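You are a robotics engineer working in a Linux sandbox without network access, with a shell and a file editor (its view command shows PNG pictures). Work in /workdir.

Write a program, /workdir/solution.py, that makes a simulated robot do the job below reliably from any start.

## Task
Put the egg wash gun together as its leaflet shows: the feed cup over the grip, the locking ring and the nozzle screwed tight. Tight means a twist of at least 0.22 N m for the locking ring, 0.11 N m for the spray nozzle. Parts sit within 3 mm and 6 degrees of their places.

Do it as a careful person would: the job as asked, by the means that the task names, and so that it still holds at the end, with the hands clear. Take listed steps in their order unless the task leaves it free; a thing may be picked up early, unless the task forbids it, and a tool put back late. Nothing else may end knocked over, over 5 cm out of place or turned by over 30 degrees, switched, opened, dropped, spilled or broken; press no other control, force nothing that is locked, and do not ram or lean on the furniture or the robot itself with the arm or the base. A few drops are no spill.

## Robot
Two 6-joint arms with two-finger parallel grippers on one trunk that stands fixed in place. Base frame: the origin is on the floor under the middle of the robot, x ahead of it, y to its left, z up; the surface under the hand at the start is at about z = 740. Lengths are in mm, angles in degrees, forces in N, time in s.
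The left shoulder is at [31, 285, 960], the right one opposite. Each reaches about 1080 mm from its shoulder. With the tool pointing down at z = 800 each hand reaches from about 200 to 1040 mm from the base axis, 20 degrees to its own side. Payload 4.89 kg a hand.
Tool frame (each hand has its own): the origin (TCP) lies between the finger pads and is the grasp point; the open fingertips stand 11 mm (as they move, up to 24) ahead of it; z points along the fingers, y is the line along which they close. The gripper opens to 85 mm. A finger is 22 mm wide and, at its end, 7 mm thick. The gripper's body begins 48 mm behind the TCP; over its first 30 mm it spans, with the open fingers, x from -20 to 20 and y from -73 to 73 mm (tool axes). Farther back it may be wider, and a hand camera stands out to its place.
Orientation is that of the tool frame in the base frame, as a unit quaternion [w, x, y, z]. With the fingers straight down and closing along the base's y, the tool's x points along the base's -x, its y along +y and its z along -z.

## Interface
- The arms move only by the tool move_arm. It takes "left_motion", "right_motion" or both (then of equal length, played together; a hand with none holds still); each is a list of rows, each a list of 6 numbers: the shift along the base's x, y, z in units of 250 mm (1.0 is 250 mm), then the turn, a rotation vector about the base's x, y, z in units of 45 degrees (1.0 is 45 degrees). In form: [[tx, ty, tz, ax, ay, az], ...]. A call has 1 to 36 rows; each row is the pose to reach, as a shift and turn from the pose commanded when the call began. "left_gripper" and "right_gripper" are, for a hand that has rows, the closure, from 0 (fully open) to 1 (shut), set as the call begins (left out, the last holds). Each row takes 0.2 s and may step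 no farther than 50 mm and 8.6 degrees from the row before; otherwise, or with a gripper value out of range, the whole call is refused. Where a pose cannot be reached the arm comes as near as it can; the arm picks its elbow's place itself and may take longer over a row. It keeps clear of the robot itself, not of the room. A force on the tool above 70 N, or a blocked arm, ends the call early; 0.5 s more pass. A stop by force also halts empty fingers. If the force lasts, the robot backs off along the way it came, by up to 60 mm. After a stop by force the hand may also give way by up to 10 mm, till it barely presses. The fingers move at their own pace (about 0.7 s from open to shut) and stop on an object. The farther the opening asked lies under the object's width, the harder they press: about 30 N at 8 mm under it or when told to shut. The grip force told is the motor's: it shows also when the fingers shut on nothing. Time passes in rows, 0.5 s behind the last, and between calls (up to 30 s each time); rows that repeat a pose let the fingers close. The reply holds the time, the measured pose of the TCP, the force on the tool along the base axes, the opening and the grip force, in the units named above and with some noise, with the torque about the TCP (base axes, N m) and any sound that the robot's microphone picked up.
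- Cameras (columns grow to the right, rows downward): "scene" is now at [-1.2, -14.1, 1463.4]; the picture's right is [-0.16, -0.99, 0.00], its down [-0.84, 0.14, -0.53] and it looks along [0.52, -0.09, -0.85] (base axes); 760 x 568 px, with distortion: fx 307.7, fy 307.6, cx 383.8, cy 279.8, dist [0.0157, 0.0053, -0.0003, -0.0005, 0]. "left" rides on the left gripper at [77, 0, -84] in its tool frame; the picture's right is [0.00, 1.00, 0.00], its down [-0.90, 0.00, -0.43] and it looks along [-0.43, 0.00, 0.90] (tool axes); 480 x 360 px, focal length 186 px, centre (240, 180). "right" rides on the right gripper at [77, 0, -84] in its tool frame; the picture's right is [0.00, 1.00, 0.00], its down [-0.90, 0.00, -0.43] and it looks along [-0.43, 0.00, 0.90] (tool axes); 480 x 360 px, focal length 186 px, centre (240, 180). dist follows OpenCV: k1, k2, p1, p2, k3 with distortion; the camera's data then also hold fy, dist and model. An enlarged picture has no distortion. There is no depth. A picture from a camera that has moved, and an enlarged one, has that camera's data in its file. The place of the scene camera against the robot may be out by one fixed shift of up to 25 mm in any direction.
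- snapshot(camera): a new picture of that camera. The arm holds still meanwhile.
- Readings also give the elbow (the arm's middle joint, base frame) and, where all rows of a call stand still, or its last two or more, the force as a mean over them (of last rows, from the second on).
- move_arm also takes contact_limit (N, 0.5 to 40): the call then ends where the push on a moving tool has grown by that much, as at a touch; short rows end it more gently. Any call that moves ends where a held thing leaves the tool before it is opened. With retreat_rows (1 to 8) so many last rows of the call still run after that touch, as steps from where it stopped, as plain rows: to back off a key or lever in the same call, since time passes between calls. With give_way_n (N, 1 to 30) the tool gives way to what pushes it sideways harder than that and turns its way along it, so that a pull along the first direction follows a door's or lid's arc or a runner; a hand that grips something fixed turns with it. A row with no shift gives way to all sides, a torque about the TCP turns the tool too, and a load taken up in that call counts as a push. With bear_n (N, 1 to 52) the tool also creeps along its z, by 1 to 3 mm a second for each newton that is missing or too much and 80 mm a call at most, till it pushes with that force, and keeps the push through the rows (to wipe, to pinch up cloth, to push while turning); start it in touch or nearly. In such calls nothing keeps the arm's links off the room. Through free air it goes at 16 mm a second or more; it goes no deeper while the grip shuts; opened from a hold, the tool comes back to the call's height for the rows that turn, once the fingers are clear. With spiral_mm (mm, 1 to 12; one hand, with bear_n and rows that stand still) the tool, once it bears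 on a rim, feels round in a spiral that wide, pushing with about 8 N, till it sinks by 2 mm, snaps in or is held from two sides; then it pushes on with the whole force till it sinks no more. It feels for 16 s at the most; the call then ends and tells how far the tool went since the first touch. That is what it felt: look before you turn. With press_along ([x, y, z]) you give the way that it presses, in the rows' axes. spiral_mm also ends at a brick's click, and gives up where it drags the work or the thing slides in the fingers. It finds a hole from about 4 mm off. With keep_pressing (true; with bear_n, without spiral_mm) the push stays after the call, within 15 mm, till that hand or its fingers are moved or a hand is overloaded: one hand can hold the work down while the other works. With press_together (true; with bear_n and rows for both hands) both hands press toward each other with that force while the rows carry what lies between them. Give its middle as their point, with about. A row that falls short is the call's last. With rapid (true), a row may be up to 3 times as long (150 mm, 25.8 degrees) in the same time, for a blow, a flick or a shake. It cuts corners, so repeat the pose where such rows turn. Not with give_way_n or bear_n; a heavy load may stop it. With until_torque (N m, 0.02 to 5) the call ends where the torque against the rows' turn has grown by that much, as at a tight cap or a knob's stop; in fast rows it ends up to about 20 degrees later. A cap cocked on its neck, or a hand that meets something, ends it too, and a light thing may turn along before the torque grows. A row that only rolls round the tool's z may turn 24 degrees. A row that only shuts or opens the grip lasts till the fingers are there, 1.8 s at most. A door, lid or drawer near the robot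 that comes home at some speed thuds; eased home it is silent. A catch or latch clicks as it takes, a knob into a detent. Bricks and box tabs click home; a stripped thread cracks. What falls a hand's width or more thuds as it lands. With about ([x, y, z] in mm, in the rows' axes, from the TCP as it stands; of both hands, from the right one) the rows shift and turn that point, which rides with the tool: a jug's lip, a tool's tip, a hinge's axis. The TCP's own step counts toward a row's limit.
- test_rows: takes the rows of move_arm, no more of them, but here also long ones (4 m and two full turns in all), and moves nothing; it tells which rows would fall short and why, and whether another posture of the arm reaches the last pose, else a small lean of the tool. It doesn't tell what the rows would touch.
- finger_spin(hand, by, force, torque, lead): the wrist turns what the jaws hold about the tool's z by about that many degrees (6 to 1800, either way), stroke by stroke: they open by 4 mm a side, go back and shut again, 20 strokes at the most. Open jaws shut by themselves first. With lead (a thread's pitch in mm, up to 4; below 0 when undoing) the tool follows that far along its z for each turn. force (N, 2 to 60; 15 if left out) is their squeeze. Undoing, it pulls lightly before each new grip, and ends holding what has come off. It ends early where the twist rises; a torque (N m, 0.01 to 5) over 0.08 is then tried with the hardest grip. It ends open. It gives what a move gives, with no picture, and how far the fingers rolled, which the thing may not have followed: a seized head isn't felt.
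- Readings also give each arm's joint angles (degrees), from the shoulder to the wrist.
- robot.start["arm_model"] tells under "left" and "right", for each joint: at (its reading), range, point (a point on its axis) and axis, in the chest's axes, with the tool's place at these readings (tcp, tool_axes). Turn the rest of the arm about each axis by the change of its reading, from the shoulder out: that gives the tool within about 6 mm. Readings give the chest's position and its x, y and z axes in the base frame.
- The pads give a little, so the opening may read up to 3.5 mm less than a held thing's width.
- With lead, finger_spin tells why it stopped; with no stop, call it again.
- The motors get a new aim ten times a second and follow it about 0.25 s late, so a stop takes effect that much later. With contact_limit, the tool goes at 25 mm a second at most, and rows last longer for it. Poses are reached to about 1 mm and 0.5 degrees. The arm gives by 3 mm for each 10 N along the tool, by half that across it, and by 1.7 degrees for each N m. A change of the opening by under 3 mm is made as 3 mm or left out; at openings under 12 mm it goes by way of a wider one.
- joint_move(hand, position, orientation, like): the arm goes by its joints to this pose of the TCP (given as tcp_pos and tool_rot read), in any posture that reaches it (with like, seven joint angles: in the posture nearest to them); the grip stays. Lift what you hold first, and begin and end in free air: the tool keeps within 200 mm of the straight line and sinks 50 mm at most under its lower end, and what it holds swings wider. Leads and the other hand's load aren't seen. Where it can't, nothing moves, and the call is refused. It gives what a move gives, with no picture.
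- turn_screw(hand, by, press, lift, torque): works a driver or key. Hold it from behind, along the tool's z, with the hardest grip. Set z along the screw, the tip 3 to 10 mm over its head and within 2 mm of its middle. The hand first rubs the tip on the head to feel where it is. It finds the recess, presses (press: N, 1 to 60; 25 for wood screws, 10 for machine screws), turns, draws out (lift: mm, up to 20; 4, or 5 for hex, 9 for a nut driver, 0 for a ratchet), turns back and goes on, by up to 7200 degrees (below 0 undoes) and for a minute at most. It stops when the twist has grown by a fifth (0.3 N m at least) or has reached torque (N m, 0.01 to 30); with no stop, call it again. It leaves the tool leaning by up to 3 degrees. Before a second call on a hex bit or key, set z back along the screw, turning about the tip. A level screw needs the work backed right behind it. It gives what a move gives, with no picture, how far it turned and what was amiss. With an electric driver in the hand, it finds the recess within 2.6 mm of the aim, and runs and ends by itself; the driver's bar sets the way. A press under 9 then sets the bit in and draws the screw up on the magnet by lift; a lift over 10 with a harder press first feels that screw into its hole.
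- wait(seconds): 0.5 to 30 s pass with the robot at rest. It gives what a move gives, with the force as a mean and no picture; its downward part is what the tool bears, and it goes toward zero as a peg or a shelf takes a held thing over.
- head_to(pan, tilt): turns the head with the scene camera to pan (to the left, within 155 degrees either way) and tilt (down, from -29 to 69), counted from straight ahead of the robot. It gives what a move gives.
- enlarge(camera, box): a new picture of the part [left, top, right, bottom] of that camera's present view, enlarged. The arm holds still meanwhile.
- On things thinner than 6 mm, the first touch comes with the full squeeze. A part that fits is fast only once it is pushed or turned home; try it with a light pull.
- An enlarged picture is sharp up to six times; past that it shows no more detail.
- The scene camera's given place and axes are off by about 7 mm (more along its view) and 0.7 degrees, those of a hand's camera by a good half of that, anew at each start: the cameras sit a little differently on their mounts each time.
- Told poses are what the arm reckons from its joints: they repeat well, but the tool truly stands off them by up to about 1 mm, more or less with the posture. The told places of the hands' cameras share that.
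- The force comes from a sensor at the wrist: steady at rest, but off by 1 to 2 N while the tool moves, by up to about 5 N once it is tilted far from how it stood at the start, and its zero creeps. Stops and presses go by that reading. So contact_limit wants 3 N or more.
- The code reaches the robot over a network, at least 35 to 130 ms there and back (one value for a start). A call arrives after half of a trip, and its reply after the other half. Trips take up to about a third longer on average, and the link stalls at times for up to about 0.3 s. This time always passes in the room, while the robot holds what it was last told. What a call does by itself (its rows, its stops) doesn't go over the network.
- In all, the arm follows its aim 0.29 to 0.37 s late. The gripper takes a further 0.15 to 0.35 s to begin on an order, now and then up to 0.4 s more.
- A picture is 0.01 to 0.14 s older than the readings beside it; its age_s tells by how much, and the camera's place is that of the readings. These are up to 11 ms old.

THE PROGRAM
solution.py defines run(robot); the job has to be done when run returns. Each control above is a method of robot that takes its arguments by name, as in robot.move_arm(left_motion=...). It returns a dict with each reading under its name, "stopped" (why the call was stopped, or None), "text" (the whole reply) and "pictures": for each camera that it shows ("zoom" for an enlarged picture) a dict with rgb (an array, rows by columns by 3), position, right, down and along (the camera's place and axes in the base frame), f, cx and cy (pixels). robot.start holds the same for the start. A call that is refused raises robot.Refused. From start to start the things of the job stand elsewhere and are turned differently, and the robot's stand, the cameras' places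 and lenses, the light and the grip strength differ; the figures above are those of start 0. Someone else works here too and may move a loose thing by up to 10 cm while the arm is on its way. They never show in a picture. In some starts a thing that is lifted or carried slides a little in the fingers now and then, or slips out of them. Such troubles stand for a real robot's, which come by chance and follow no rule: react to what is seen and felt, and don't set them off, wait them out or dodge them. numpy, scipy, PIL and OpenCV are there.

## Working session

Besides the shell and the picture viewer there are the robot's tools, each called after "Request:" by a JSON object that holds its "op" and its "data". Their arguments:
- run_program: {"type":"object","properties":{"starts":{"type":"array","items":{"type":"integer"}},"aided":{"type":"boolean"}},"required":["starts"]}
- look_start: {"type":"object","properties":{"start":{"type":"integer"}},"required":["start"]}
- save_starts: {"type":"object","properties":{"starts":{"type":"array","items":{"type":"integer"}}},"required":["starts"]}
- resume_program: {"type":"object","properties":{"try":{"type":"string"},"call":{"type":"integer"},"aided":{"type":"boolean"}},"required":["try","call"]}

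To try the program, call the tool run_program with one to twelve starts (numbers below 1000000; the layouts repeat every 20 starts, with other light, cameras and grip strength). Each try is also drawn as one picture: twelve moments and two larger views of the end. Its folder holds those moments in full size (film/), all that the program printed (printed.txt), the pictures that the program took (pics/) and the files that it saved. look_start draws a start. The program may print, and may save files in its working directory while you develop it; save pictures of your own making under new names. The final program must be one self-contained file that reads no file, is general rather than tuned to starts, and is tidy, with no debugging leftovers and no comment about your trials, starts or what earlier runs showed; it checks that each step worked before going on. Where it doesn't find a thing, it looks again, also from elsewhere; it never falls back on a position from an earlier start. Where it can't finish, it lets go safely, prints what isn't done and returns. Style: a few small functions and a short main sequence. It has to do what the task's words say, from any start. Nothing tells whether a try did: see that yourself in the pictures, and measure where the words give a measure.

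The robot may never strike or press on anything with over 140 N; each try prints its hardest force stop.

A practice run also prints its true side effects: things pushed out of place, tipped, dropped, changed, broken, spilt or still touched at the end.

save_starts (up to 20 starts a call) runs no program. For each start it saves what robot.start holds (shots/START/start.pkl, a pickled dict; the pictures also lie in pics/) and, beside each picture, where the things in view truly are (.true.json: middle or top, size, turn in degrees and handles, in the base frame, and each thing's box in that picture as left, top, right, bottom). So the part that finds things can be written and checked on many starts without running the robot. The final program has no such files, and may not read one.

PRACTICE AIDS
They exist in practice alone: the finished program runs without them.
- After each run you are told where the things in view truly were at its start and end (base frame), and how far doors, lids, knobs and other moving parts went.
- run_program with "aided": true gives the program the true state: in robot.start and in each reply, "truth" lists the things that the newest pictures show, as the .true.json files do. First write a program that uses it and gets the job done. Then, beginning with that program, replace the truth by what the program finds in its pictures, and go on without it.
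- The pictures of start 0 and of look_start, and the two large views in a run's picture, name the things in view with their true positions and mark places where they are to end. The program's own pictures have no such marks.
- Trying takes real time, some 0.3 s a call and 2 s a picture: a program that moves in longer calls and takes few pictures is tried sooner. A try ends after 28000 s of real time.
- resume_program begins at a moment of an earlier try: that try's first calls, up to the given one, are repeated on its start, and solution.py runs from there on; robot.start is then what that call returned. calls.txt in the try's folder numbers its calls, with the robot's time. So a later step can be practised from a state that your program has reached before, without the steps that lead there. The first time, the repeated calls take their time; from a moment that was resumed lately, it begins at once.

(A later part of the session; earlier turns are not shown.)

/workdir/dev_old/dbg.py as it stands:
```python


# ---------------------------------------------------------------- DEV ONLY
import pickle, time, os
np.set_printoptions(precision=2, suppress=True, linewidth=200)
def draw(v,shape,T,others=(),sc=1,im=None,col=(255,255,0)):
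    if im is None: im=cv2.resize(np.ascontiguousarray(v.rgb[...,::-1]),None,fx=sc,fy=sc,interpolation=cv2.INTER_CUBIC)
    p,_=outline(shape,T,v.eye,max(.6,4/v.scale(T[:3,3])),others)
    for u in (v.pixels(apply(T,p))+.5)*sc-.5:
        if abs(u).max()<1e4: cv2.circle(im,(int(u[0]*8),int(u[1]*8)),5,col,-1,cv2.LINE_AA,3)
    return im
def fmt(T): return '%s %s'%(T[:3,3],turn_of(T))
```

```bash
cd /workdir/dev; ls; wc -l p*.py dbg.py; cat p1_geometry.py
```

```text
F.pkl
R.pkl
SH.pkl
base0.py
cal1.py
cal2.py
d0.py
d1.py
d2.py
d3.py
dbg.py
e1.py
e2.py
e3.py
e4.py
e5.py
geo.py
m1.py
p1_geometry.py
p2_vision.py
p3_hand.py
p4_bench.py
p5_job.py
r0.py
r1.py
r2.py
r3.py
r4.py
r5.py
t1.py
t2.py
t3.py
vis.py
x1.py
x2.py
x3.py
x4.py
x5.py
  236 p1_geometry.py
  180 p2_vision.py
  167 p3_hand.py
  171 p4_bench.py
  218 p5_job.py
   54 dbg.py
 1026 total
"""Puts the egg wash gun together: piston, spring, barrel, ring, cup, valve, nozzle.

Lengths are in mm, angles in degrees, and poses are 4 x 4 matrices in the base frame.
Things are found and measured by fitting the edges of simple solid models to the pictures.
"""
from collections import namedtuple
from functools import lru_cache

import cv2
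import numpy as np
from numpy.linalg import inv, norm
from scipy.optimize import least_squares
from scipy.spatial.transform import Rotation

TABLE = 740.0


# ---------------------------------------------------------------- poses and shapes

def frame(shift=(0, 0, 0), turn=(0, 0, 0)):
    pose = np.eye(4)
    pose[:3, :3] = Rotation.from_rotvec(turn, degrees=True).as_matrix()
    pose[:3, 3] = shift
    return pose


def at(x=0, y=0, z=0, yaw=0):
    return frame((x, y, z), (0, 0, yaw))


def apply(pose, points):
    return np.asarray(points, float) @ pose[:3, :3].T + pose[:3, 3]


def unit(v):
    return v / np.maximum(norm(v, axis=-1, keepdims=True), 1e-9)


def wrap(angle):
    return (angle + 180) % 360 - 180


def bearing(v):
    return np.degrees(np.arctan2(v[1], v[0]))


def turn_of(pose):
    return Rotation.from_matrix(pose[:3, :3]).as_rotvec(degrees=True)


def pitched(angle):
    return frame(turn=(0, angle, 0))


def spun(pose, point, yaw):
    """The pose turned about the upright through the point."""
    return at(*point, yaw) @ frame(-point) @ pose


def lifted(pose, height):
    return at(z=max(0, height - pose[2, 3])) @ pose


def tool_at(point, yaw):
    """Fingers down; at yaw 0 the camera is on the robot's side."""
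    return at(*point, yaw) @ pitched(180)


def yaw_of(pose):
    return bearing(pose[:2, 0])


def tilt_of(pose):
    return np.degrees(np.arccos(np.clip(pose[2, 2], -1, 1)))


def ramp(value, low, high):
    return np.clip((value - low) / (high - low), 0, 1)


def grid(span, step, axes=((1, 0, 0), (0, 1, 0))):
    steps = np.arange(-(span // step), span // step + 1) * step
    return np.stack(np.meshgrid(*[steps] * len(axes)), -1).reshape(-1, len(axes)) @ np.array(axes, float)


# A shape is a tuple of solids.
Solid = namedtuple("Solid", "z0 z1 r0 r1 sides x y half_width hole")


def rod(z0, z1, r0, r1=None, sides=0, hole=False):
    """A round, hexagonal or fluted piece on the z axis, with radii r0 below and r1 above."""
    return Solid(z0, z1, r0, r0 if r1 is None else r1, sides, 0, 0, 0, hole)


def block(x0, x1, width, z0, z1, y=0):
    return Solid(z0, z1, (x1 - x0) / 2, (x1 - x0) / 2, 4, (x0 + x1) / 2, y, width / 2, False)


def raised(shape, dz):
    return tuple(s._replace(z0=s.z0 + dz, z1=s.z1 + dz) for s in shape)


def distance(shape, points):
    """About how far the points lie outside the shape; negative inside it."""
    outer = inner = np.inf
    for s in shape:
        x, y, z = np.abs(points[..., 0] - s.x), np.abs(points[..., 1] - s.y), points[..., 2]
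        r = s.r0 if s.r0 == s.r1 else s.r0 + (s.r1 - s.r0) * ramp(z, s.z0, s.z1)
        if s.sides == 4:
            side = np.maximum(x - r, y - s.half_width)
        else:
            side = (np.maximum(x, x / 2 + y * 0.866) if s.sides == 6 else np.hypot(x, y)) - r
        ends = np.maximum(s.z0 - z, z - s.z1)
        if s.hole:
            inner = np.minimum(inner, np.maximum(side, ends - 0.4))
        else:
            outer = np.minimum(outer, np.maximum(side, ends))
    return np.maximum(outer, -inner)


def edges_of(shape, step, eye=None):
    """Points on the shape's edges, and on its silhouette from the eye, with their directions."""
    starts, ends = [], []
    for s in shape:
        if s.sides == 4:
            corners = np.array([(1, 1), (-1, 1), (-1, -1), (1, -1)]) * (1, s.half_width / s.r0)
        else:
            n = s.sides or max(12, int(6.3 * max(s.r0, s.r1) / step))
            a = (np.arange(n) + 0.5) * 2 * np.pi / n
            corners = np.c_[np.cos(a), np.sin(a)] / np.cos(np.pi / n)

        def rims(c):
            return [np.c_[c * r + (s.x, s.y), np.full(len(c), z)] for z, r in ((s.z0, s.r0), (s.z1, s.r1))]

        starts += rims(corners)
        ends += rims(np.roll(corners, 1, 0))
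        if not s.sides and eye is not None:
            cosine = (s.r0 + (s.r1 - s.r0) * (eye[2] - s.z0) / (s.z1 - s.z0)) / norm(eye[:2])
            if abs(cosine) >= 1 or s.hole:
                continue
            a = np.arctan2(eye[1], eye[0]) + np.arccos(cosine) * np.array([1, -1])
            corners = np.c_[np.cos(a), np.sin(a)]
        starts.append(rims(corners)[0])
        ends.append(rims(corners)[1])
    starts, spans = np.vstack(starts), np.vstack(ends) - np.vstack(starts)
    counts = np.maximum(1, norm(spans, axis=1) / step).astype(int)
    line = np.repeat(np.arange(len(counts)), counts)
    share = np.concatenate([(np.arange(n) + 0.5) / n for n in counts])
    points = starts[line] + spans[line] * share[:, None]
    keep = np.sort(np.unique(points.round(1), axis=0, return_index=True)[1])
    return points[keep], unit(spans[line][keep])


@lru_cache(None)
def rims_of(shape):
    return edges_of(shape, 4)[0]


@lru_cache(None)
def bulk_of(shape):
    """Points that fill the shape."""
    rims = rims_of(shape)
    axes = [np.arange(low, high, 6) for low, high in zip(rims.min(0), rims.max(0))]
    points = np.stack(np.meshgrid(*axes), -1).reshape(-1, 3)
    return np.vstack([rims, points[distance(shape, points) <= 0]])


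def top_of(shape):
    return max(s.z1 for s in shape)


def size_of(shape):
    return np.ptp(rims_of(shape), axis=0).max()


def middle_of(shape):
    return (rims_of(shape).min(0) + rims_of(shape).max(0)) / 2


def outline(shape, pose, eye, step, others=()):
    """The edges that show from the eye, in the shape's frame. Other (shape, pose) may hide some."""
    eye = apply(inv(pose), eye)
    points, ways = edges_of(shape, step, eye)
    rays = points[:, None] + unit(eye - points)[:, None] * np.geomspace(0.3, 130, 44)[:, None]
    shows = (distance(shape, points) < 0.3) & (distance(shape, rays).min(1) > -0.08)
    for other, other_pose in others:
        shows[shows] = distance(other, apply(inv(other_pose) @ pose, rays[shows, 6:])).min(1) > -0.08
    return points[shows], ways[shows]


# ---------------------------------------------------------------- the things of the job

MOUTH = (rod(91.9, 92, 19.4), rod(91.9, 92, 12.96, sides=6, hole=True))
HEAD = (rod(72, 77, 31), rod(77, 79, 31, 29), rod(79, 91, 20), rod(91, 92, 20, 19.4),
        rod(89.5, 92, 11.3, 12.96, sides=6, hole=True), rod(73, 89.5, 11.3, sides=6, hole=True))
BODY = HEAD + (block(-35, 35, 65, 1, 72), block(35, 125, 31, 10, 46), block(40, 74, 13, 46, 57),
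               block(125, 157, 57, 0, 72))
EYE = (rod(16.4, 33.1, 15.05), rod(16.4, 33.1, 9.3, sides=6, hole=True), block(13, 33.3, 15.2, 18, 31.5))
STEEL = (-0.13, -0.2, 0)

# tone: its colour against the wood, see View.tones; width: between the fingers; hold: x and z of the fingertips;
# loose: its height on the gun when it is let go; seat: its final height; period: of its yaw (15 if it is round);
# pitch, twist: of its thread, in mm and N m.
Thing = namedtuple("Thing", "name shape tone width hold loose seat period pitch twist", defaults=(0, 0, 0, 0, 15, 0, 0))
GUN = Thing("gun", BODY, (-0.7, 0.25, -0.15), period=360)
LEAFLET = Thing("leaflet", (block(0, 7, 420, 0, 306),), (-0.17, -0.22, 0.15), period=360)
PISTON = Thing("piston", (rod(0, 4.4, 10), rod(4.4, 50.4, 4), rod(50.4, 52.5, 4, 2.85)), STEEL, 8, (0, 32), 66.2, 66.2)
SPRING = Thing("spring", (rod(0, 20, 7.2), rod(0, 20, 5.8, hole=True)), STEEL, 14.4, (0, 7), 89, 70.6)
BARREL = Thing("pump barrel", (
    rod(0, 15.5, 11, sides=6), rod(15.5, 19.8, 17), rod(19.8, 38.7, 12), rod(38.7, 57.8, 9.05, sides=6),
    rod(57.8, 59.3, 9.05, 7.75, sides=6), rod(59.3, 71.2, 7.75), rod(71.2, 72.2, 7.75, 6.8),
    rod(68.3, 72.2, 5.3, hole=True)), (0.3, 0.7, -0.2), 18, (0, 42), 76.5, 76.5, 60)
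RING = Thing("locking ring", (
    rod(0, 20.4, 24.9), rod(20.4, 21.6, 24.9, 23.85), rod(18, 21.6, 12.6, hole=True), rod(0, 18, 20.3, hole=True)),
    (-0.14, -0.24, -0.28), 49.8, (0, 6), 85.7, 79.7, pitch=2, twist=0.22)
CUP = Thing("feed cup", EYE + (block(33.3, 42, 49, 0.5, 49.5), block(42, 102, 46, 2, 48)),
            (-0.55, -0.7, -0.1), 49, (66, 14), 99, 99, 360)
VALVE = Thing("swirl valve", (rod(0, 4.3, 3.9), rod(4.3, 14.6, 6.4), rod(14.6, 16.8, 6.4, 4.6)),
              (0.8, -0.05, -0.16), 12.8, (0, 6.5), 144.3, 144.3)
NOZZLE = Thing("spray nozzle", (
    rod(0, 23.1, 13.8, sides=24), rod(23.1, 34.4, 13.9, 4), rod(34.4, 35.8, 4, 3.5), rod(0, 2, 9.7, 8.2, hole=True),
    rod(2, 24, 8.2, hole=True)), STEEL, 27.8, (0, 12), 143, 138, pitch=1.5, twist=0.11)
PARTS = (PISTON, SPRING, BARREL, RING, CUP, VALVE, NOZZLE)


@lru_cache(None)
def standing(thing):
    return [at(yaw=yaw) for yaw in range(0, thing.period if thing.period > 15 else 1, 6)]


@lru_cache(None)
def lying(thing):
    """The poses in which it rests on its side."""
    rims = rims_of(tuple(s for s in thing.shape if not s.hole))
    side = max((pitched(tilt) for tilt in range(85, 105)), key=lambda pose: apply(pose, rims - rims.mean(0))[:, 2].min())
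    return [at(z=-apply(side, rims)[:, 2].min(), yaw=yaw) @ side for yaw in range(0, 360, 15)]
```

```bash
cd /workdir/dev; cat p2_vision.py; cat p3_hand.py
```

```text
# ---------------------------------------------------------------- fitting models to pictures

class View:
    """A picture without distortion, and the pose of its camera."""

    def __init__(self, picture, mount=np.eye(4), shift=(0, 0, 0)):
        self.rgb, self.f = picture["rgb"], picture["f"]
        self.centre = np.array([picture["cx"], picture["cy"]]) - 0.5
        self.middle = np.array(self.rgb.shape[1::-1]) / 2
        self.told = np.eye(4)
        self.told[:3] = np.c_[picture["right"], picture["down"], picture["along"], picture["position"]]
        self.pose = frame(shift) @ self.told @ mount
        self.eye = self.pose[:3, 3]
        self.image = cv2.GaussianBlur(np.sqrt(self.rgb.astype(np.float32) / 255 + 0.02), (0, 0), 0.8)

    def pixels(self, points):
        q = apply(inv(self.pose), points)
        return q[..., :2] / q[..., 2:] * self.f + self.centre

    def ground(self, uv, z):
        """The point at height z that this pixel shows."""
        ray = self.pose[:3, :3] @ np.r_[(uv - self.centre) / self.f, 1]
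        return self.eye + ray * (z - self.eye[2]) / ray[2]

    def trace(self, pose, points, ways):
        """Where edge points lie in the picture, and their normals there."""
        uv = self.pixels(apply(pose, points))
        return uv, unit(self.pixels(apply(pose, points + 0.1 * ways)) - uv)[:, ::-1] * (1, -1)

    def scale(self, point):
        """Pixels per mm at that point."""
        return self.f / apply(inv(self.pose), point)[2]

    def shows(self, uv):
        return ((uv > 2) & (uv < 2 * self.middle - 3)).all(-1)

    def sample(self, uv, image=None):
        return cv2.remap(self.image if image is None else image, uv.astype(np.float32), None,
                         cv2.INTER_LINEAR, borderMode=cv2.BORDER_REPLICATE)

    def corners(self, shape, pose):
        """For each solid, the polygon that it covers in the picture, in eighths of a pixel."""
        points = (self.pixels(apply(pose, rims_of((s,)))) for s in shape if not s.hole)
        return [cv2.convexHull(np.int32(uv * 8))[:, 0] for uv in points]

    def tones(self, window, known=()):
        """Each pixel's log R/G, log G/B and brightness against its surroundings; 0 on known (shape, pose)."""
        free = np.ones(self.rgb.shape[:2], np.uint8)
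        for shape, pose in known:
            for polygon in self.corners(shape, pose):
                cv2.fillConvexPoly(free, polygon, 0, shift=3)
        free = cv2.erode(free, np.ones((9, 9)))[..., None]
        logs = np.log(cv2.GaussianBlur(self.rgb.astype(np.float32), (0, 0), 1) + 10)
        tones = logs @ np.float32([[1, 0, 0.11], [-1, 1, 0.11], [0, -1, 0.11]])
        tones = (tones - np.median(tones[free[..., 0] > 0], 0)) * free
        small = np.uint8(np.clip(tones[2::4, 2::4] * 200 + 128.5, 0, 255))
        around = cv2.medianBlur(small, int(window * self.scale(self.ground(self.middle, TABLE)) / 4) | 1)
        return (tones - (cv2.resize(np.float32(around), free.shape[1::-1]) - 128) / 200) * free

    def contrast(self, uv, normals, floor):
        """How clearly the picture changes across these edge points and not along them, from 0 to 1."""
        across, along = (norm(self.sample(uv + way) - self.sample(uv - way), axis=2)
                         for way in (normals, normals[:, ::-1] * (1, -1)))
        return np.maximum(across - 2 * along, 0) / (across + floor)

    def nearest_edges(self, uv, normals, reach):
        """How far along each normal the picture has an edge, and how sure that is."""
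        t = np.arange(-reach - 1, reach + 1.01, 0.5)
        profile = self.sample(uv[:, None] + normals[:, None] * t[:, None])
        slope, t = norm(profile[:, 2:] - profile[:, :-2], axis=2), t[2:-2]
        before, peak, after = slope[:, :-2], slope[:, 1:-1], slope[:, 2:]
        merit = np.where((peak >= before) & (peak > after), np.sqrt(peak) * np.exp(-(t / reach) ** 2), 0)
        i = np.arange(len(uv)), merit.argmax(1)
        offset = t[i[1]] + 0.25 * (before[i] - after[i]) / np.minimum(before[i] - 2 * peak[i] + after[i], -1e-6)
        weight = np.where((merit[i] > 0) & self.shows(uv), np.minimum(peak[i] / 0.04, 1) ** 2, 0)
        return np.where(weight > 0, offset, 0), weight


def search(view, shape, poses, shifts, step, others=()):
    """The one of these poses, at one of these shifts, whose outline lies best on edges."""
    best = (-1, poses[0])
    for pose in poses:
        points, ways = outline(shape, pose, view.eye, max(step, 1.5), others)
        if len(points) < 8:
            continue
        pick = np.linspace(0, len(points) - 1, min(len(points), 150)).astype(int)
        normals = view.trace(pose, points[pick], ways[pick])[1] * max(1, 0.6 * step * view.scale(pose[:3, 3]))
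        scores = view.contrast(view.pixels(apply(pose, points[pick]) + shifts[:, None]), normals, 0.05).mean(1)
        if scores.max() > best[0]:
            best = (scores.max(), frame(shifts[scores.argmax()]) @ pose)
    return best[1]


def refine(view, shape, pose, slack, others=(), axes=np.eye(4)):
    """Draws the outline onto the nearest edges. slack tells how far it may shift along and turn about the axes."""
    free = np.flatnonzero(slack)
    stiffness = np.diag((2 / np.array(slack, float)[free]) ** 2)
    pivot = frame(pose[:3, 3] - axes[:3, 3]) @ axes

    def moved(values):
        change = np.zeros(6)
        change[free] = values
        return pivot @ frame(change[:3], change[3:]) @ inv(pivot) @ pose

    x = np.zeros(len(free))
    for reach in (5, 4, 3, 2, 2):
        points, ways = outline(shape, moved(x), view.eye, max(0.6, 3 / view.scale(pose[:3, 3])), others)
        if len(points) < 8:
            break
        uv, normals = view.trace(moved(x), points, ways)
        offset, sure = view.nearest_edges(uv, normals, reach)
        slopes = np.array([((view.pixels(apply(moved(x + 0.01 * e), points)) - uv) * normals).sum(1) / 0.01
                           for e in np.eye(len(x))]).T
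        dx = np.zeros(len(x))
        for _ in range(5):
            weighted = slopes.T * sure / (1 + ((slopes @ dx - offset) * 3 / reach) ** 2) ** 2
            dx = np.linalg.solve(weighted @ slopes + stiffness, weighted @ offset - stiffness @ x)
        x += dx
    return moved(x)


def match(view, shape, pose, others=()):
    """How much of the outline lies on edges, from 0 to 1."""
    scale = view.scale(pose[:3, 3])
    uv, normals = view.trace(pose, *outline(shape, pose, view.eye, max(0.6, 3 / scale), others))
    shows = view.shows(uv)
    if shows.sum() < max(8, len(uv) / 4):
        return 0
    near = uv + normals * np.linspace(-1, 1, 5)[:, None, None] * max(0.7, 0.4 * scale)
    return view.contrast(near, normals * max(1, 0.3 * scale), 0.01).max(0)[shows].mean()


def fit(view, shape, pose, span, turn, others=()):
    """Fits a shape that rests within span mm and turn degrees of the pose: (match, pose)."""
    step, turn_step = max(0.8, span / 14), max(3, turn / 12)
    poses = [spun(pose, apply(pose, middle_of(shape)), yaw) for yaw in grid(turn, turn_step, [[1]])[:, 0]]
    pose = search(view, shape, poses, grid(span, step), step, others)
    pose = refine(view, shape, pose, (3, 3, 0, 0, 0, min(turn, turn_step)), others)
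    exact, blocks = (tuple(s for s in shape if (s.sides == 4) == kind) for kind in (False, True))
    if exact and blocks:  # the blocks' edges are rounded, so the other pieces have the last word
        pose = refine(view, exact, pose, (1, 1, 0, 0, 0, 1.5), [*others, (blocks, pose)])
    return match(view, shape, pose, others), pose


def overlay(view, evidence, shape, pose):
    """Slides the shape's silhouette to where it best covers the evidence: (score, pose)."""
    polygons = view.corners(shape, pose)
    band = int(8 * view.scale(pose[:3, 3])) + 1
    low, high = np.vstack(polygons).min(0) // 8 - band, np.vstack(polygons).max(0) // 8 + band + 1
    mask = np.zeros((high - low)[::-1], np.float32)
    for polygon in polygons:
        cv2.fillConvexPoly(mask, np.int32(polygon - low * 8), 1, shift=3)
    reach = int(0.4 * max(mask.shape))
    patch = cv2.getRectSubPix(evidence, (high - low + 2 * reach).tolist(), ((low + high - 1) / 2).tolist())
    surplus = cv2.matchTemplate(patch, 2 * mask - cv2.dilate(mask, np.ones((2 * band + 1,) * 2)), cv2.TM_CCORR)
    scores = np.sqrt(np.maximum(surplus / mask.sum(), 0)) * cv2.matchTemplate(patch, mask, cv2.TM_CCOEFF_NORMED)
    _, score, _, corner = cv2.minMaxLoc(scores)
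    middle = apply(pose, middle_of(shape))
    return score, frame(view.ground(view.pixels(middle) + corner - reach, middle[2]) - middle) @ pose


def spot(view, tones, thing, rests, count=4):
    """Where the thing may lie in one of these resting poses, by colour and silhouette: [(score, pose)]."""
    strength, along = norm(tones, axis=2) + 1e-6, tones @ np.float32(unit(np.array(thing.tone)))
    alike = np.float32(ramp(along, 0, norm(thing.tone)) * ramp(along / strength, 0.6, 0.9))
    evidence = np.float32(alike + (1 - alike) * ramp(strength, 0.04, 0.16) / 2)
    middle = middle_of(thing.shape)
    size = np.median(np.ptp(rims_of(thing.shape), axis=0)) * view.scale(view.ground(view.middle, TABLE)) / 3.5
    blobs = cv2.GaussianBlur(alike, (0, 0), size) - cv2.GaussianBlur(alike, (0, 0), 2.5 * size)
    peaks = np.argwhere((blobs > 0.07) & (blobs == cv2.dilate(blobs, np.ones((int(5 * size) | 1,) * 2))))
    found = []
    for peak in sorted(peaks, key=lambda p: -blobs[tuple(p)]):
        point = view.ground(peak[::-1], TABLE + apply(rests[0], middle)[2])
        if 200 < point[0] < 1000 and abs(point[1]) < 460 and len(found) < count:
            poses = [at(*(point - apply(rest, middle))[:2], TABLE) @ rest for rest in rests]
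            pose = max((overlay(view, evidence, thing.shape, pose) for pose in poses), key=lambda fit: fit[0])[1]
            found.append(overlay(view, evidence, thing.shape, pose))
    return found


# ---------------------------------------------------------------- the hands

class Failed(Exception):
    """A step did not work."""


CAMERA = np.array([[0, -0.902, -0.431, 77], [1, 0, 0, 0], [0, -0.431, 0.902, -84], [0, 0, 0, 1]])
WRIST = (block(-20, 20, 80, -100, -48), rod(-200, -98, 38), rod(-300, -200, 50),
         block(-55, -30, 36, -123, -83), block(35, 99, 44, -120, -83))


def fingertips(opening):
    """How far the fingertips stand ahead of the TCP."""
    return 24.3 - 13.3 * (max(opening - 5, 0) / 80) ** 2.2


def fingers(opening):
    """The shape of the fingers and their links, in the tool frame."""
    tip, side = fingertips(opening), opening / 2
    return tuple(solid for way in (1, -1) for solid in (
        block(-11, 11, 7, tip - 38, tip, way * (side + 3.5)), block(-11, 11, 8, tip - 38, tip - 6, way * (side + 10)),
        block(-17, 17, 30, tip - 62, tip - 40, way * (side + 18)),
        block(-20, 20, 20, -95, tip - 62, way * (55 + opening / 10))))


class Hand:
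    """One arm with its gripper and its camera."""

    def __init__(self, robot, name):
        self.robot, self.name = robot, name
        self.side = 1 if name == "left" else -1
        self.shoulder = np.add(robot.start["arm_model"][name]["point"][0], robot.start["chest position"])
        self.mount = np.eye(4)  # the camera's true pose against its told one
        self.load, self.held = None, None  # the part in the fingers, and its pose in the tool frame
        self.read(robot.start)
        self.aim = self.pose

    def read(self, reply):
        w, x, y, z = reply[self.name + "_tool_rot"]
        self.pose = frame(reply[self.name + "_tcp_pos"], Rotation.from_quat([x, y, z, w]).as_rotvec(True))
        self.opening = reply[self.name + "_opening"]
        self.twist = reply[self.name + "_wrist_torque"][2]
        return reply

    def wrist(self, point, z):
        """For a tool at this point with this z: the axes of the two joints before the last, and where they meet."""
        out = (point - 242 * z - self.shoulder)[:2]
        across = at(yaw=bearing(out) + self.side * np.degrees(np.arcsin(134 / max(norm(out), 150))))[:3, 1]
        outward = unit(np.cross(z, across))
        return across, outward, point - 242 * z - 100 * outward

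    def roll(self, tool):
        """The angle of the last joint."""
        outward = self.wrist(tool[:3, 3], tool[:3, 2])[1]
        return np.degrees(np.arctan2(np.cross(outward, tool[:3, 0]) @ tool[:3, 2], -outward @ tool[:3, 0]))

    def rolled(self, point, z=(0, 0, -1), roll=0):
        """The tool's pose at this point with this z and this angle of the last joint."""
        tool, z = frame(point), unit(np.array(z, float))
        x = -self.wrist(tool[:3, 3], z)[1]
        tool[:3, :3] = np.c_[x, np.cross(z, x), z]
        return tool @ at(yaw=-roll)

    def reaches(self, tool):
        across, _, joint = self.wrist(tool[:3, 3], tool[:3, 2])
        out, up = np.cross(joint - self.shoulder, across)[2], (joint - self.shoulder)[2]
        from_other = norm((apply(tool, (0, 0, -242)) - self.shoulder * (1, -1, 1))[:2])
        return (out > 90 and np.hypot(out, up) < 795 and from_other > 330
                and abs(across @ tool[:3, 2]) < 0.85 and abs(self.roll(tool)) < 171)

    def gap(self, tool, opening, points):
        """How far the hand at this pose stays from the points and from the table."""
        across, _, joint = self.wrist(tool[:3, 3], tool[:3, 2])
        housings = joint + np.outer((0, 127), self.side * across)
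        return min(distance(WRIST + fingers(opening), apply(inv(tool), points)).min(),
                   distance(self.load.shape, apply(inv(tool @ self.held), points)).min() if self.load else np.inf,
                   norm(points[::5, None] - housings, axis=2).min() - 70,
                   apply(tool, rims_of(WRIST))[:, 2].min() - TABLE - 5, joint[2] - TABLE - 80)

    def path(self, start, goal, step=40):
        """Poses along a straight line, with the last joint kept within its range."""
        ends = [np.r_[tool[:3, 3], tool[:3, 2], self.roll(tool)] for tool in (start, goal)]

        def line(n):
            return [self.rolled(s[:3], s[3:6], s[6]) for s in np.linspace(*ends, n + 1)]

        rough = line(10)
        turn = max(norm(turn_of(b @ inv(a))) for a, b in zip(rough, rough[1:])) * 10
        return line(int(max(norm(goal[:3, 3] - start[:3, 3]) / step, turn / 7.5)) + 1)[1:]

    def play(self, poses, **options):
        """Plays the poses; returns why the arm stopped, if it did."""
        for first in range(0, len(poses), 20):
            batch = poses[first:first + 20] + [poses[first:first + 20][-1]] * 2
            rows = [[*(p - self.aim)[:3, 3] / 250, *turn_of(p @ inv(self.aim)) / 45] for p in batch]
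            reply = self.read(self.robot.move_arm(**{self.name + "_motion": np.array(rows).tolist()}, **options))
            off = norm((self.pose - batch[-1])[:3, 3]), norm(turn_of(self.pose @ inv(batch[-1])))
            self.aim = self.pose if reply["stopped"] or max(off) > 0.9 else batch[-1]
            if max(off) > 0.9 and not reply["stopped"]: note("   off", np.array(off), len(batch))  # dev
            if reply["stopped"] or off[0] > 15:
                return reply["stopped"] or "the arm fell short"
        return None

    def move(self, *goals):
        poses = [self.aim]
        for goal in goals:
            if np.abs(goal - poses[-1]).max() > 1e-3:
                poses += self.path(poses[-1], goal) + [goal]
        stopped = self.play(poses[1:])
        if stopped:
            raise Failed(stopped)

    def feel(self, goal, step=5):
        """Goes slowly to the goal, or until it touches something."""
        return self.play(self.path(self.aim, goal, step), contact_limit=6)

    def travel(self, goal, height):
        """Up to this height, across, and down to the goal."""
        self.move(lifted(self.aim, height), lifted(goal, height), goal)

    def grip(self, opening):
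        self.play([self.aim], **{self.name + "_gripper": float(np.clip(1 - opening / 85, 0, 1))})

    def look(self, point, size):
        """An enlarged picture whose height spans about this size around the point."""
        q = apply(inv(self.pose @ CAMERA @ self.mount), point)
        half = np.array([4, 3]) * np.clip(round(186 * size / q[2] / 6), 10, 60)
        middle = np.clip(np.round((240, 180) + 186 * q[:2] / q[2]), half, (480, 360) - half)
        reply = self.robot.enlarge(camera=self.name, box=[int(v) for v in (*middle - half, *middle + half)])
        view = View(reply["pictures"]["zoom"], self.mount)
        view.tool = view.told @ inv(CAMERA)
        view.hand = [(fingers(self.opening), view.tool)] + ([(self.load.shape, view.tool @ self.held)] if self.load else [])
        return view

    def calibrate(self, gun):
        """Finds how the camera sits on the hand from several views of the gun's mouth."""
        mouth, sights = apply(gun, (0, 0, 92)), []
        for roll, height, back in ((0, 200, -30), (-70, 200, -70), (-70, 70, 0), (-25, 70, -30), (25, 70, 0),
                                   (70, 70, -30), (70, 150, -70), (35, 200, 10)):
            self.move(self.within_reach(self.rolled(mouth + (0, 0, height), roll=roll) @ at(back)))
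            view = self.look(mouth, 80)
            poses = [frame(unit(view.eye - mouth) * depth) @ gun for depth in range(-18, 19, 3)]
            pose = refine(view, MOUTH, search(view, MOUTH, poses, grid(18, 0.8), 0.8), (5, 5, 5, 0, 0, 3))
            note("cal", self.name, match(view, MOUTH, pose), pose)  # dev
            if match(view, MOUTH, pose) > 0.6:
                sights.append((view.told, apply(inv(view.pose) @ pose, (0, 0, 92))))

        def errors(x):
            pairs = [(apply(inv(told @ frame(x[:3], x[3:6])), (*x[6:], mouth[2])), seen) for told, seen in sights]
            misses = [(*(e[:2] - s[:2] * e[2] / s[2]), 0.3 * (e[2] - s[2])) for e, s in pairs]
            return np.r_[np.ravel(misses), 0.2 * x[3:6]]

        best = least_squares(errors, np.r_[np.zeros(6), mouth[:2]], loss="cauchy", f_scale=0.3)
        note("mount", best.x, np.abs(best.fun).max())  # dev
        if np.sum(norm(best.fun[:-3].reshape(-1, 3), axis=1) < 0.6) < 6:
            raise Failed("the views of the gun's mouth did not agree")
        self.mount = frame(best.x[:3], best.x[3:6])

    def within_reach(self, tool):
        """The pose, or the nearest one that the arm reaches on the line to its shoulder."""
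        way = np.r_[unit((tool[:3, 3] - self.shoulder)[:2]), 0]
        for shift in sorted(range(-300, 200, 10), key=abs):
            if self.reaches(frame(way * shift) @ tool):
                return frame(way * shift) @ tool
        raise Failed("a place is out of reach")
```

```bash
cd /workdir/dev; cat p4_bench.py
```

```text
# ---------------------------------------------------------------- finding things

HIGH = TABLE + 330  # from this height on a hand clears everything
RASTER = [(x, y, TABLE) for y, way in ((300, 1), (100, -1), (-100, 1), (-300, -1)) for x in (280, 440, 600, 760)[::way]]
SEEN = 0.43  # the least match of a thing that is there


def attempt(step, tries):
    for left in reversed(range(tries)):
        try:
            return step()
        except Failed as error:
            note("FAILED", error)  # dev
            if not left:
                raise


def find_leaflet(view):
    """The pose of the leaflet in the head camera's picture, or None."""
    found = spot(view, view.tones(1200), LEAFLET, [at(yaw=yaw) @ pitched(30) for yaw in range(-60, 70, 4)])
    score, pose = max(found, key=lambda fit: fit[0], default=(0, None))
    note("leaflet", score)  # dev
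    if score < 0.45:
        return None
    middle = apply(pose, middle_of(LEAFLET.shape))
    poses = [frame(unit(view.eye - middle) * depth) @ spun(pose, middle, yaw)
             for yaw in range(-10, 11, 2) for depth in range(-30, 31, 15)]
    pose = refine(view, LEAFLET.shape, search(view, LEAFLET.shape, poses, grid(28, 4), 5), (20, 20, 20, 0, 0, 5))
    return frame(view.ground(view.pixels(pose[:3, 3]), TABLE) - pose[:3, 3]) @ pose


class Bench:
    """The two hands, and what is known of the things on the table."""

    def __init__(self, robot):
        self.robot = robot
        self.hands = Hand(robot, "left"), Hand(robot, "right")
        self.places = {}  # the poses of the things on the table
        self.built = {}  # the heights of the parts on the gun
        self.handled = set()  # the parts that may have been tipped over
        self.spots = []  # points that are known to be on the table

    def shape_of(self, thing):
        if thing is not GUN or not self.built:
            return thing.shape
        whole = sum((raised(part.shape, height) for part, height in self.built.items()), BODY)
        return tuple(s for s in whole if not s.hole)

    def model_of(self, thing):
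        """The shape to look for: the gun's mouth shows until the barrel covers it."""
        return self.shape_of(thing) if BARREL in self.built else thing.shape

    def known(self, *but):
        return [(self.shape_of(thing), pose) for thing, pose in self.places.items() if thing not in but]

    def cloud(self, *but):
        return np.vstack([apply(pose, bulk_of(shape)) for shape, pose in self.known(*but)] + [(0, 0, 0)])

    def park(self, hand):
        rest = tool_at((330, hand.side * 620, HIGH + 30), 0)
        if norm(hand.aim - rest) > 10:
            hand.travel(rest, rest[2, 3])

    def go(self, hand, goal):
        """Takes the hand over everything to the goal, or to as low above it as there is room."""
        self.park(self.hands[hand is self.hands[0]])
        cloud = self.cloud()

        def lowest(poses_at, height):
            while height < HIGH + 30 and any(hand.gap(pose, hand.opening, cloud) < 12 for pose in poses_at(height)):
                height += 20
            return height

        goal = lifted(goal, lowest(lambda z: [lifted(goal, z)], goal[2, 3]))
        least = max(TABLE + top_of(self.shape_of(GUN)) + 45, goal[2, 3], hand.aim[2, 3])
        hand.travel(goal, lowest(lambda z: hand.path(lifted(hand.aim, z), lifted(goal, z)), least))

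    def view(self, point, size, height=HIGH, yaw=None, hand=None):
        """A picture of the point from above."""
        hand = hand or max(self.hands, key=lambda hand: (hand.load is not None, hand.side * point[1]))
        over = (*point[:2], min(height, HIGH))
        roll = 0 if yaw is None else np.clip(hand.roll(tool_at(over, yaw)), -160, 160)
        self.go(hand, hand.within_reach(hand.rolled(over, roll=roll)))
        return hand.look(point, size)

    def free_spot(self, part):
        cloud = self.cloud(part)[:, :2]
        return max(self.spots, key=lambda spot: min(norm(cloud - spot, axis=1).min(), 160) - norm(spot - (480, 0)) / 10)

    def survey(self):
        """Finds the leaflet and the gun, calibrates the hands' cameras, and finds the parts."""
        for hand in self.hands:
            self.park(hand)
        for pan, tilt in ((0, 48), (15, 42), (-15, 54)):
            self.robot.head_to(pan=pan, tilt=tilt)
            box = [0, 0, *self.robot.start["pictures"]["scene"]["rgb"].shape[1::-1]]
            view = View(self.robot.enlarge(camera="scene", box=box)["pictures"]["zoom"])
            leaflet = find_leaflet(view)
            if leaflet is not None:
                self.places[LEAFLET] = leaflet
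                break
        guns = spot(view, view.tones(600, self.known()), GUN, standing(GUN))
        note("scene leaflet", leaflet, truth(LEAFLET), "gun", [(round(g[0], 2), fmt(g[1])) for g in guns])  # dev
        if leaflet is not None:
            self.confirm(LEAFLET, leaflet, 60)
        if guns:
            self.places[GUN] = max(guns, key=lambda fit: fit[0])[1]
        self.find(GUN, moved=True)
        for hand in self.hands:
            attempt(lambda: self.calibrate(hand), 3)
        self.sweep(PARTS)
        middles = [apply(pose, middle_of(shape))[:2] for shape, pose in self.known(LEAFLET)]
        self.spots = [(0.8 * a + 0.2 * b, (a + b) / 2)[i] for a in middles for b in middles for i in (0, 1) if a is not b]

    def calibrate(self, hand):
        self.view(apply(self.places[GUN], (0, 0, 92)), 300, hand=hand)
        try:
            hand.calibrate(self.places[GUN])
        except Failed:
            self.find(GUN)
            raise

    def find(self, thing, moved=False):
        """Looks for the thing where it last was, then around there, then everywhere."""
        last = self.places.pop(thing, None)
        if last is not None and (moved or not self.confirm(thing, last)):
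            self.sweep([thing], [apply(last, middle_of(thing.shape))], 360)
        if thing not in self.places:
            self.sweep([thing])
        if thing not in self.places:
            raise Failed(f"the {thing.name} was not found")

    def sweep(self, things, points=RASTER, size=260):
        """Looks for the things around these points."""
        candidates, tried = [], []
        for point in points:
            view = self.view(point, size)
            tones = view.tones(200, self.known() + view.hand)
            for thing in things:
                may_lie = thing is NOZZLE or thing in self.handled - {CUP}
                for rests in (standing(thing), lying(thing)) if may_lie else (standing(thing),):
                    candidates += [(score, thing, pose) for score, pose in spot(view, tones, thing, rests)]
        for score, thing, pose in sorted(candidates, key=lambda c: -c[0]):
            middle = apply(pose, middle_of(thing.shape))
            taken = any(distance(shape, apply(inv(place), middle)) < 8 for shape, place in self.known())
            again = any(other is thing and norm(point - middle) < 5 for other, point in tried)
            if thing not in self.places and score > 0.12 and not taken and not again and len(tried) < 20:
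                tried.append((thing, middle))
                note("candidate", thing, score)  # dev
                self.confirm(thing, pose)

    def confirm(self, thing, pose, span=14):
        """Takes a close look whether the thing is at about this pose, and notes where it is."""
        shape, lies = self.model_of(thing), tilt_of(pose) > 45
        size = size_of(shape) + 60

        def look(pose, turn, yaw=None):
            view = self.view(apply(pose, middle_of(shape)), size, TABLE + max(160, size), yaw)
            score, pose = fit(view, shape, pose, span, turn, self.known(thing) + view.hand)
            note("confirm", thing, score, pose, truth(thing)); shot("confirm " + thing.name, view, shape, pose); keep("confirm", thing, view, pose)  # dev
            return score, pose

        score, pose = look(pose, 90 if lies else {15: 0, 60: 30}.get(thing.period, 15))
        if lies and score > SEEN - 0.05:
            ends = (spun(pose, apply(pose, middle_of(shape)), yaw) for yaw in (0, 180))
            score, pose = max((look(end, 12, bearing(end[:2, 2])) for end in ends), key=lambda fit: fit[0])
        if score > SEEN:
            self.places[thing] = pose
        return score > SEEN
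```

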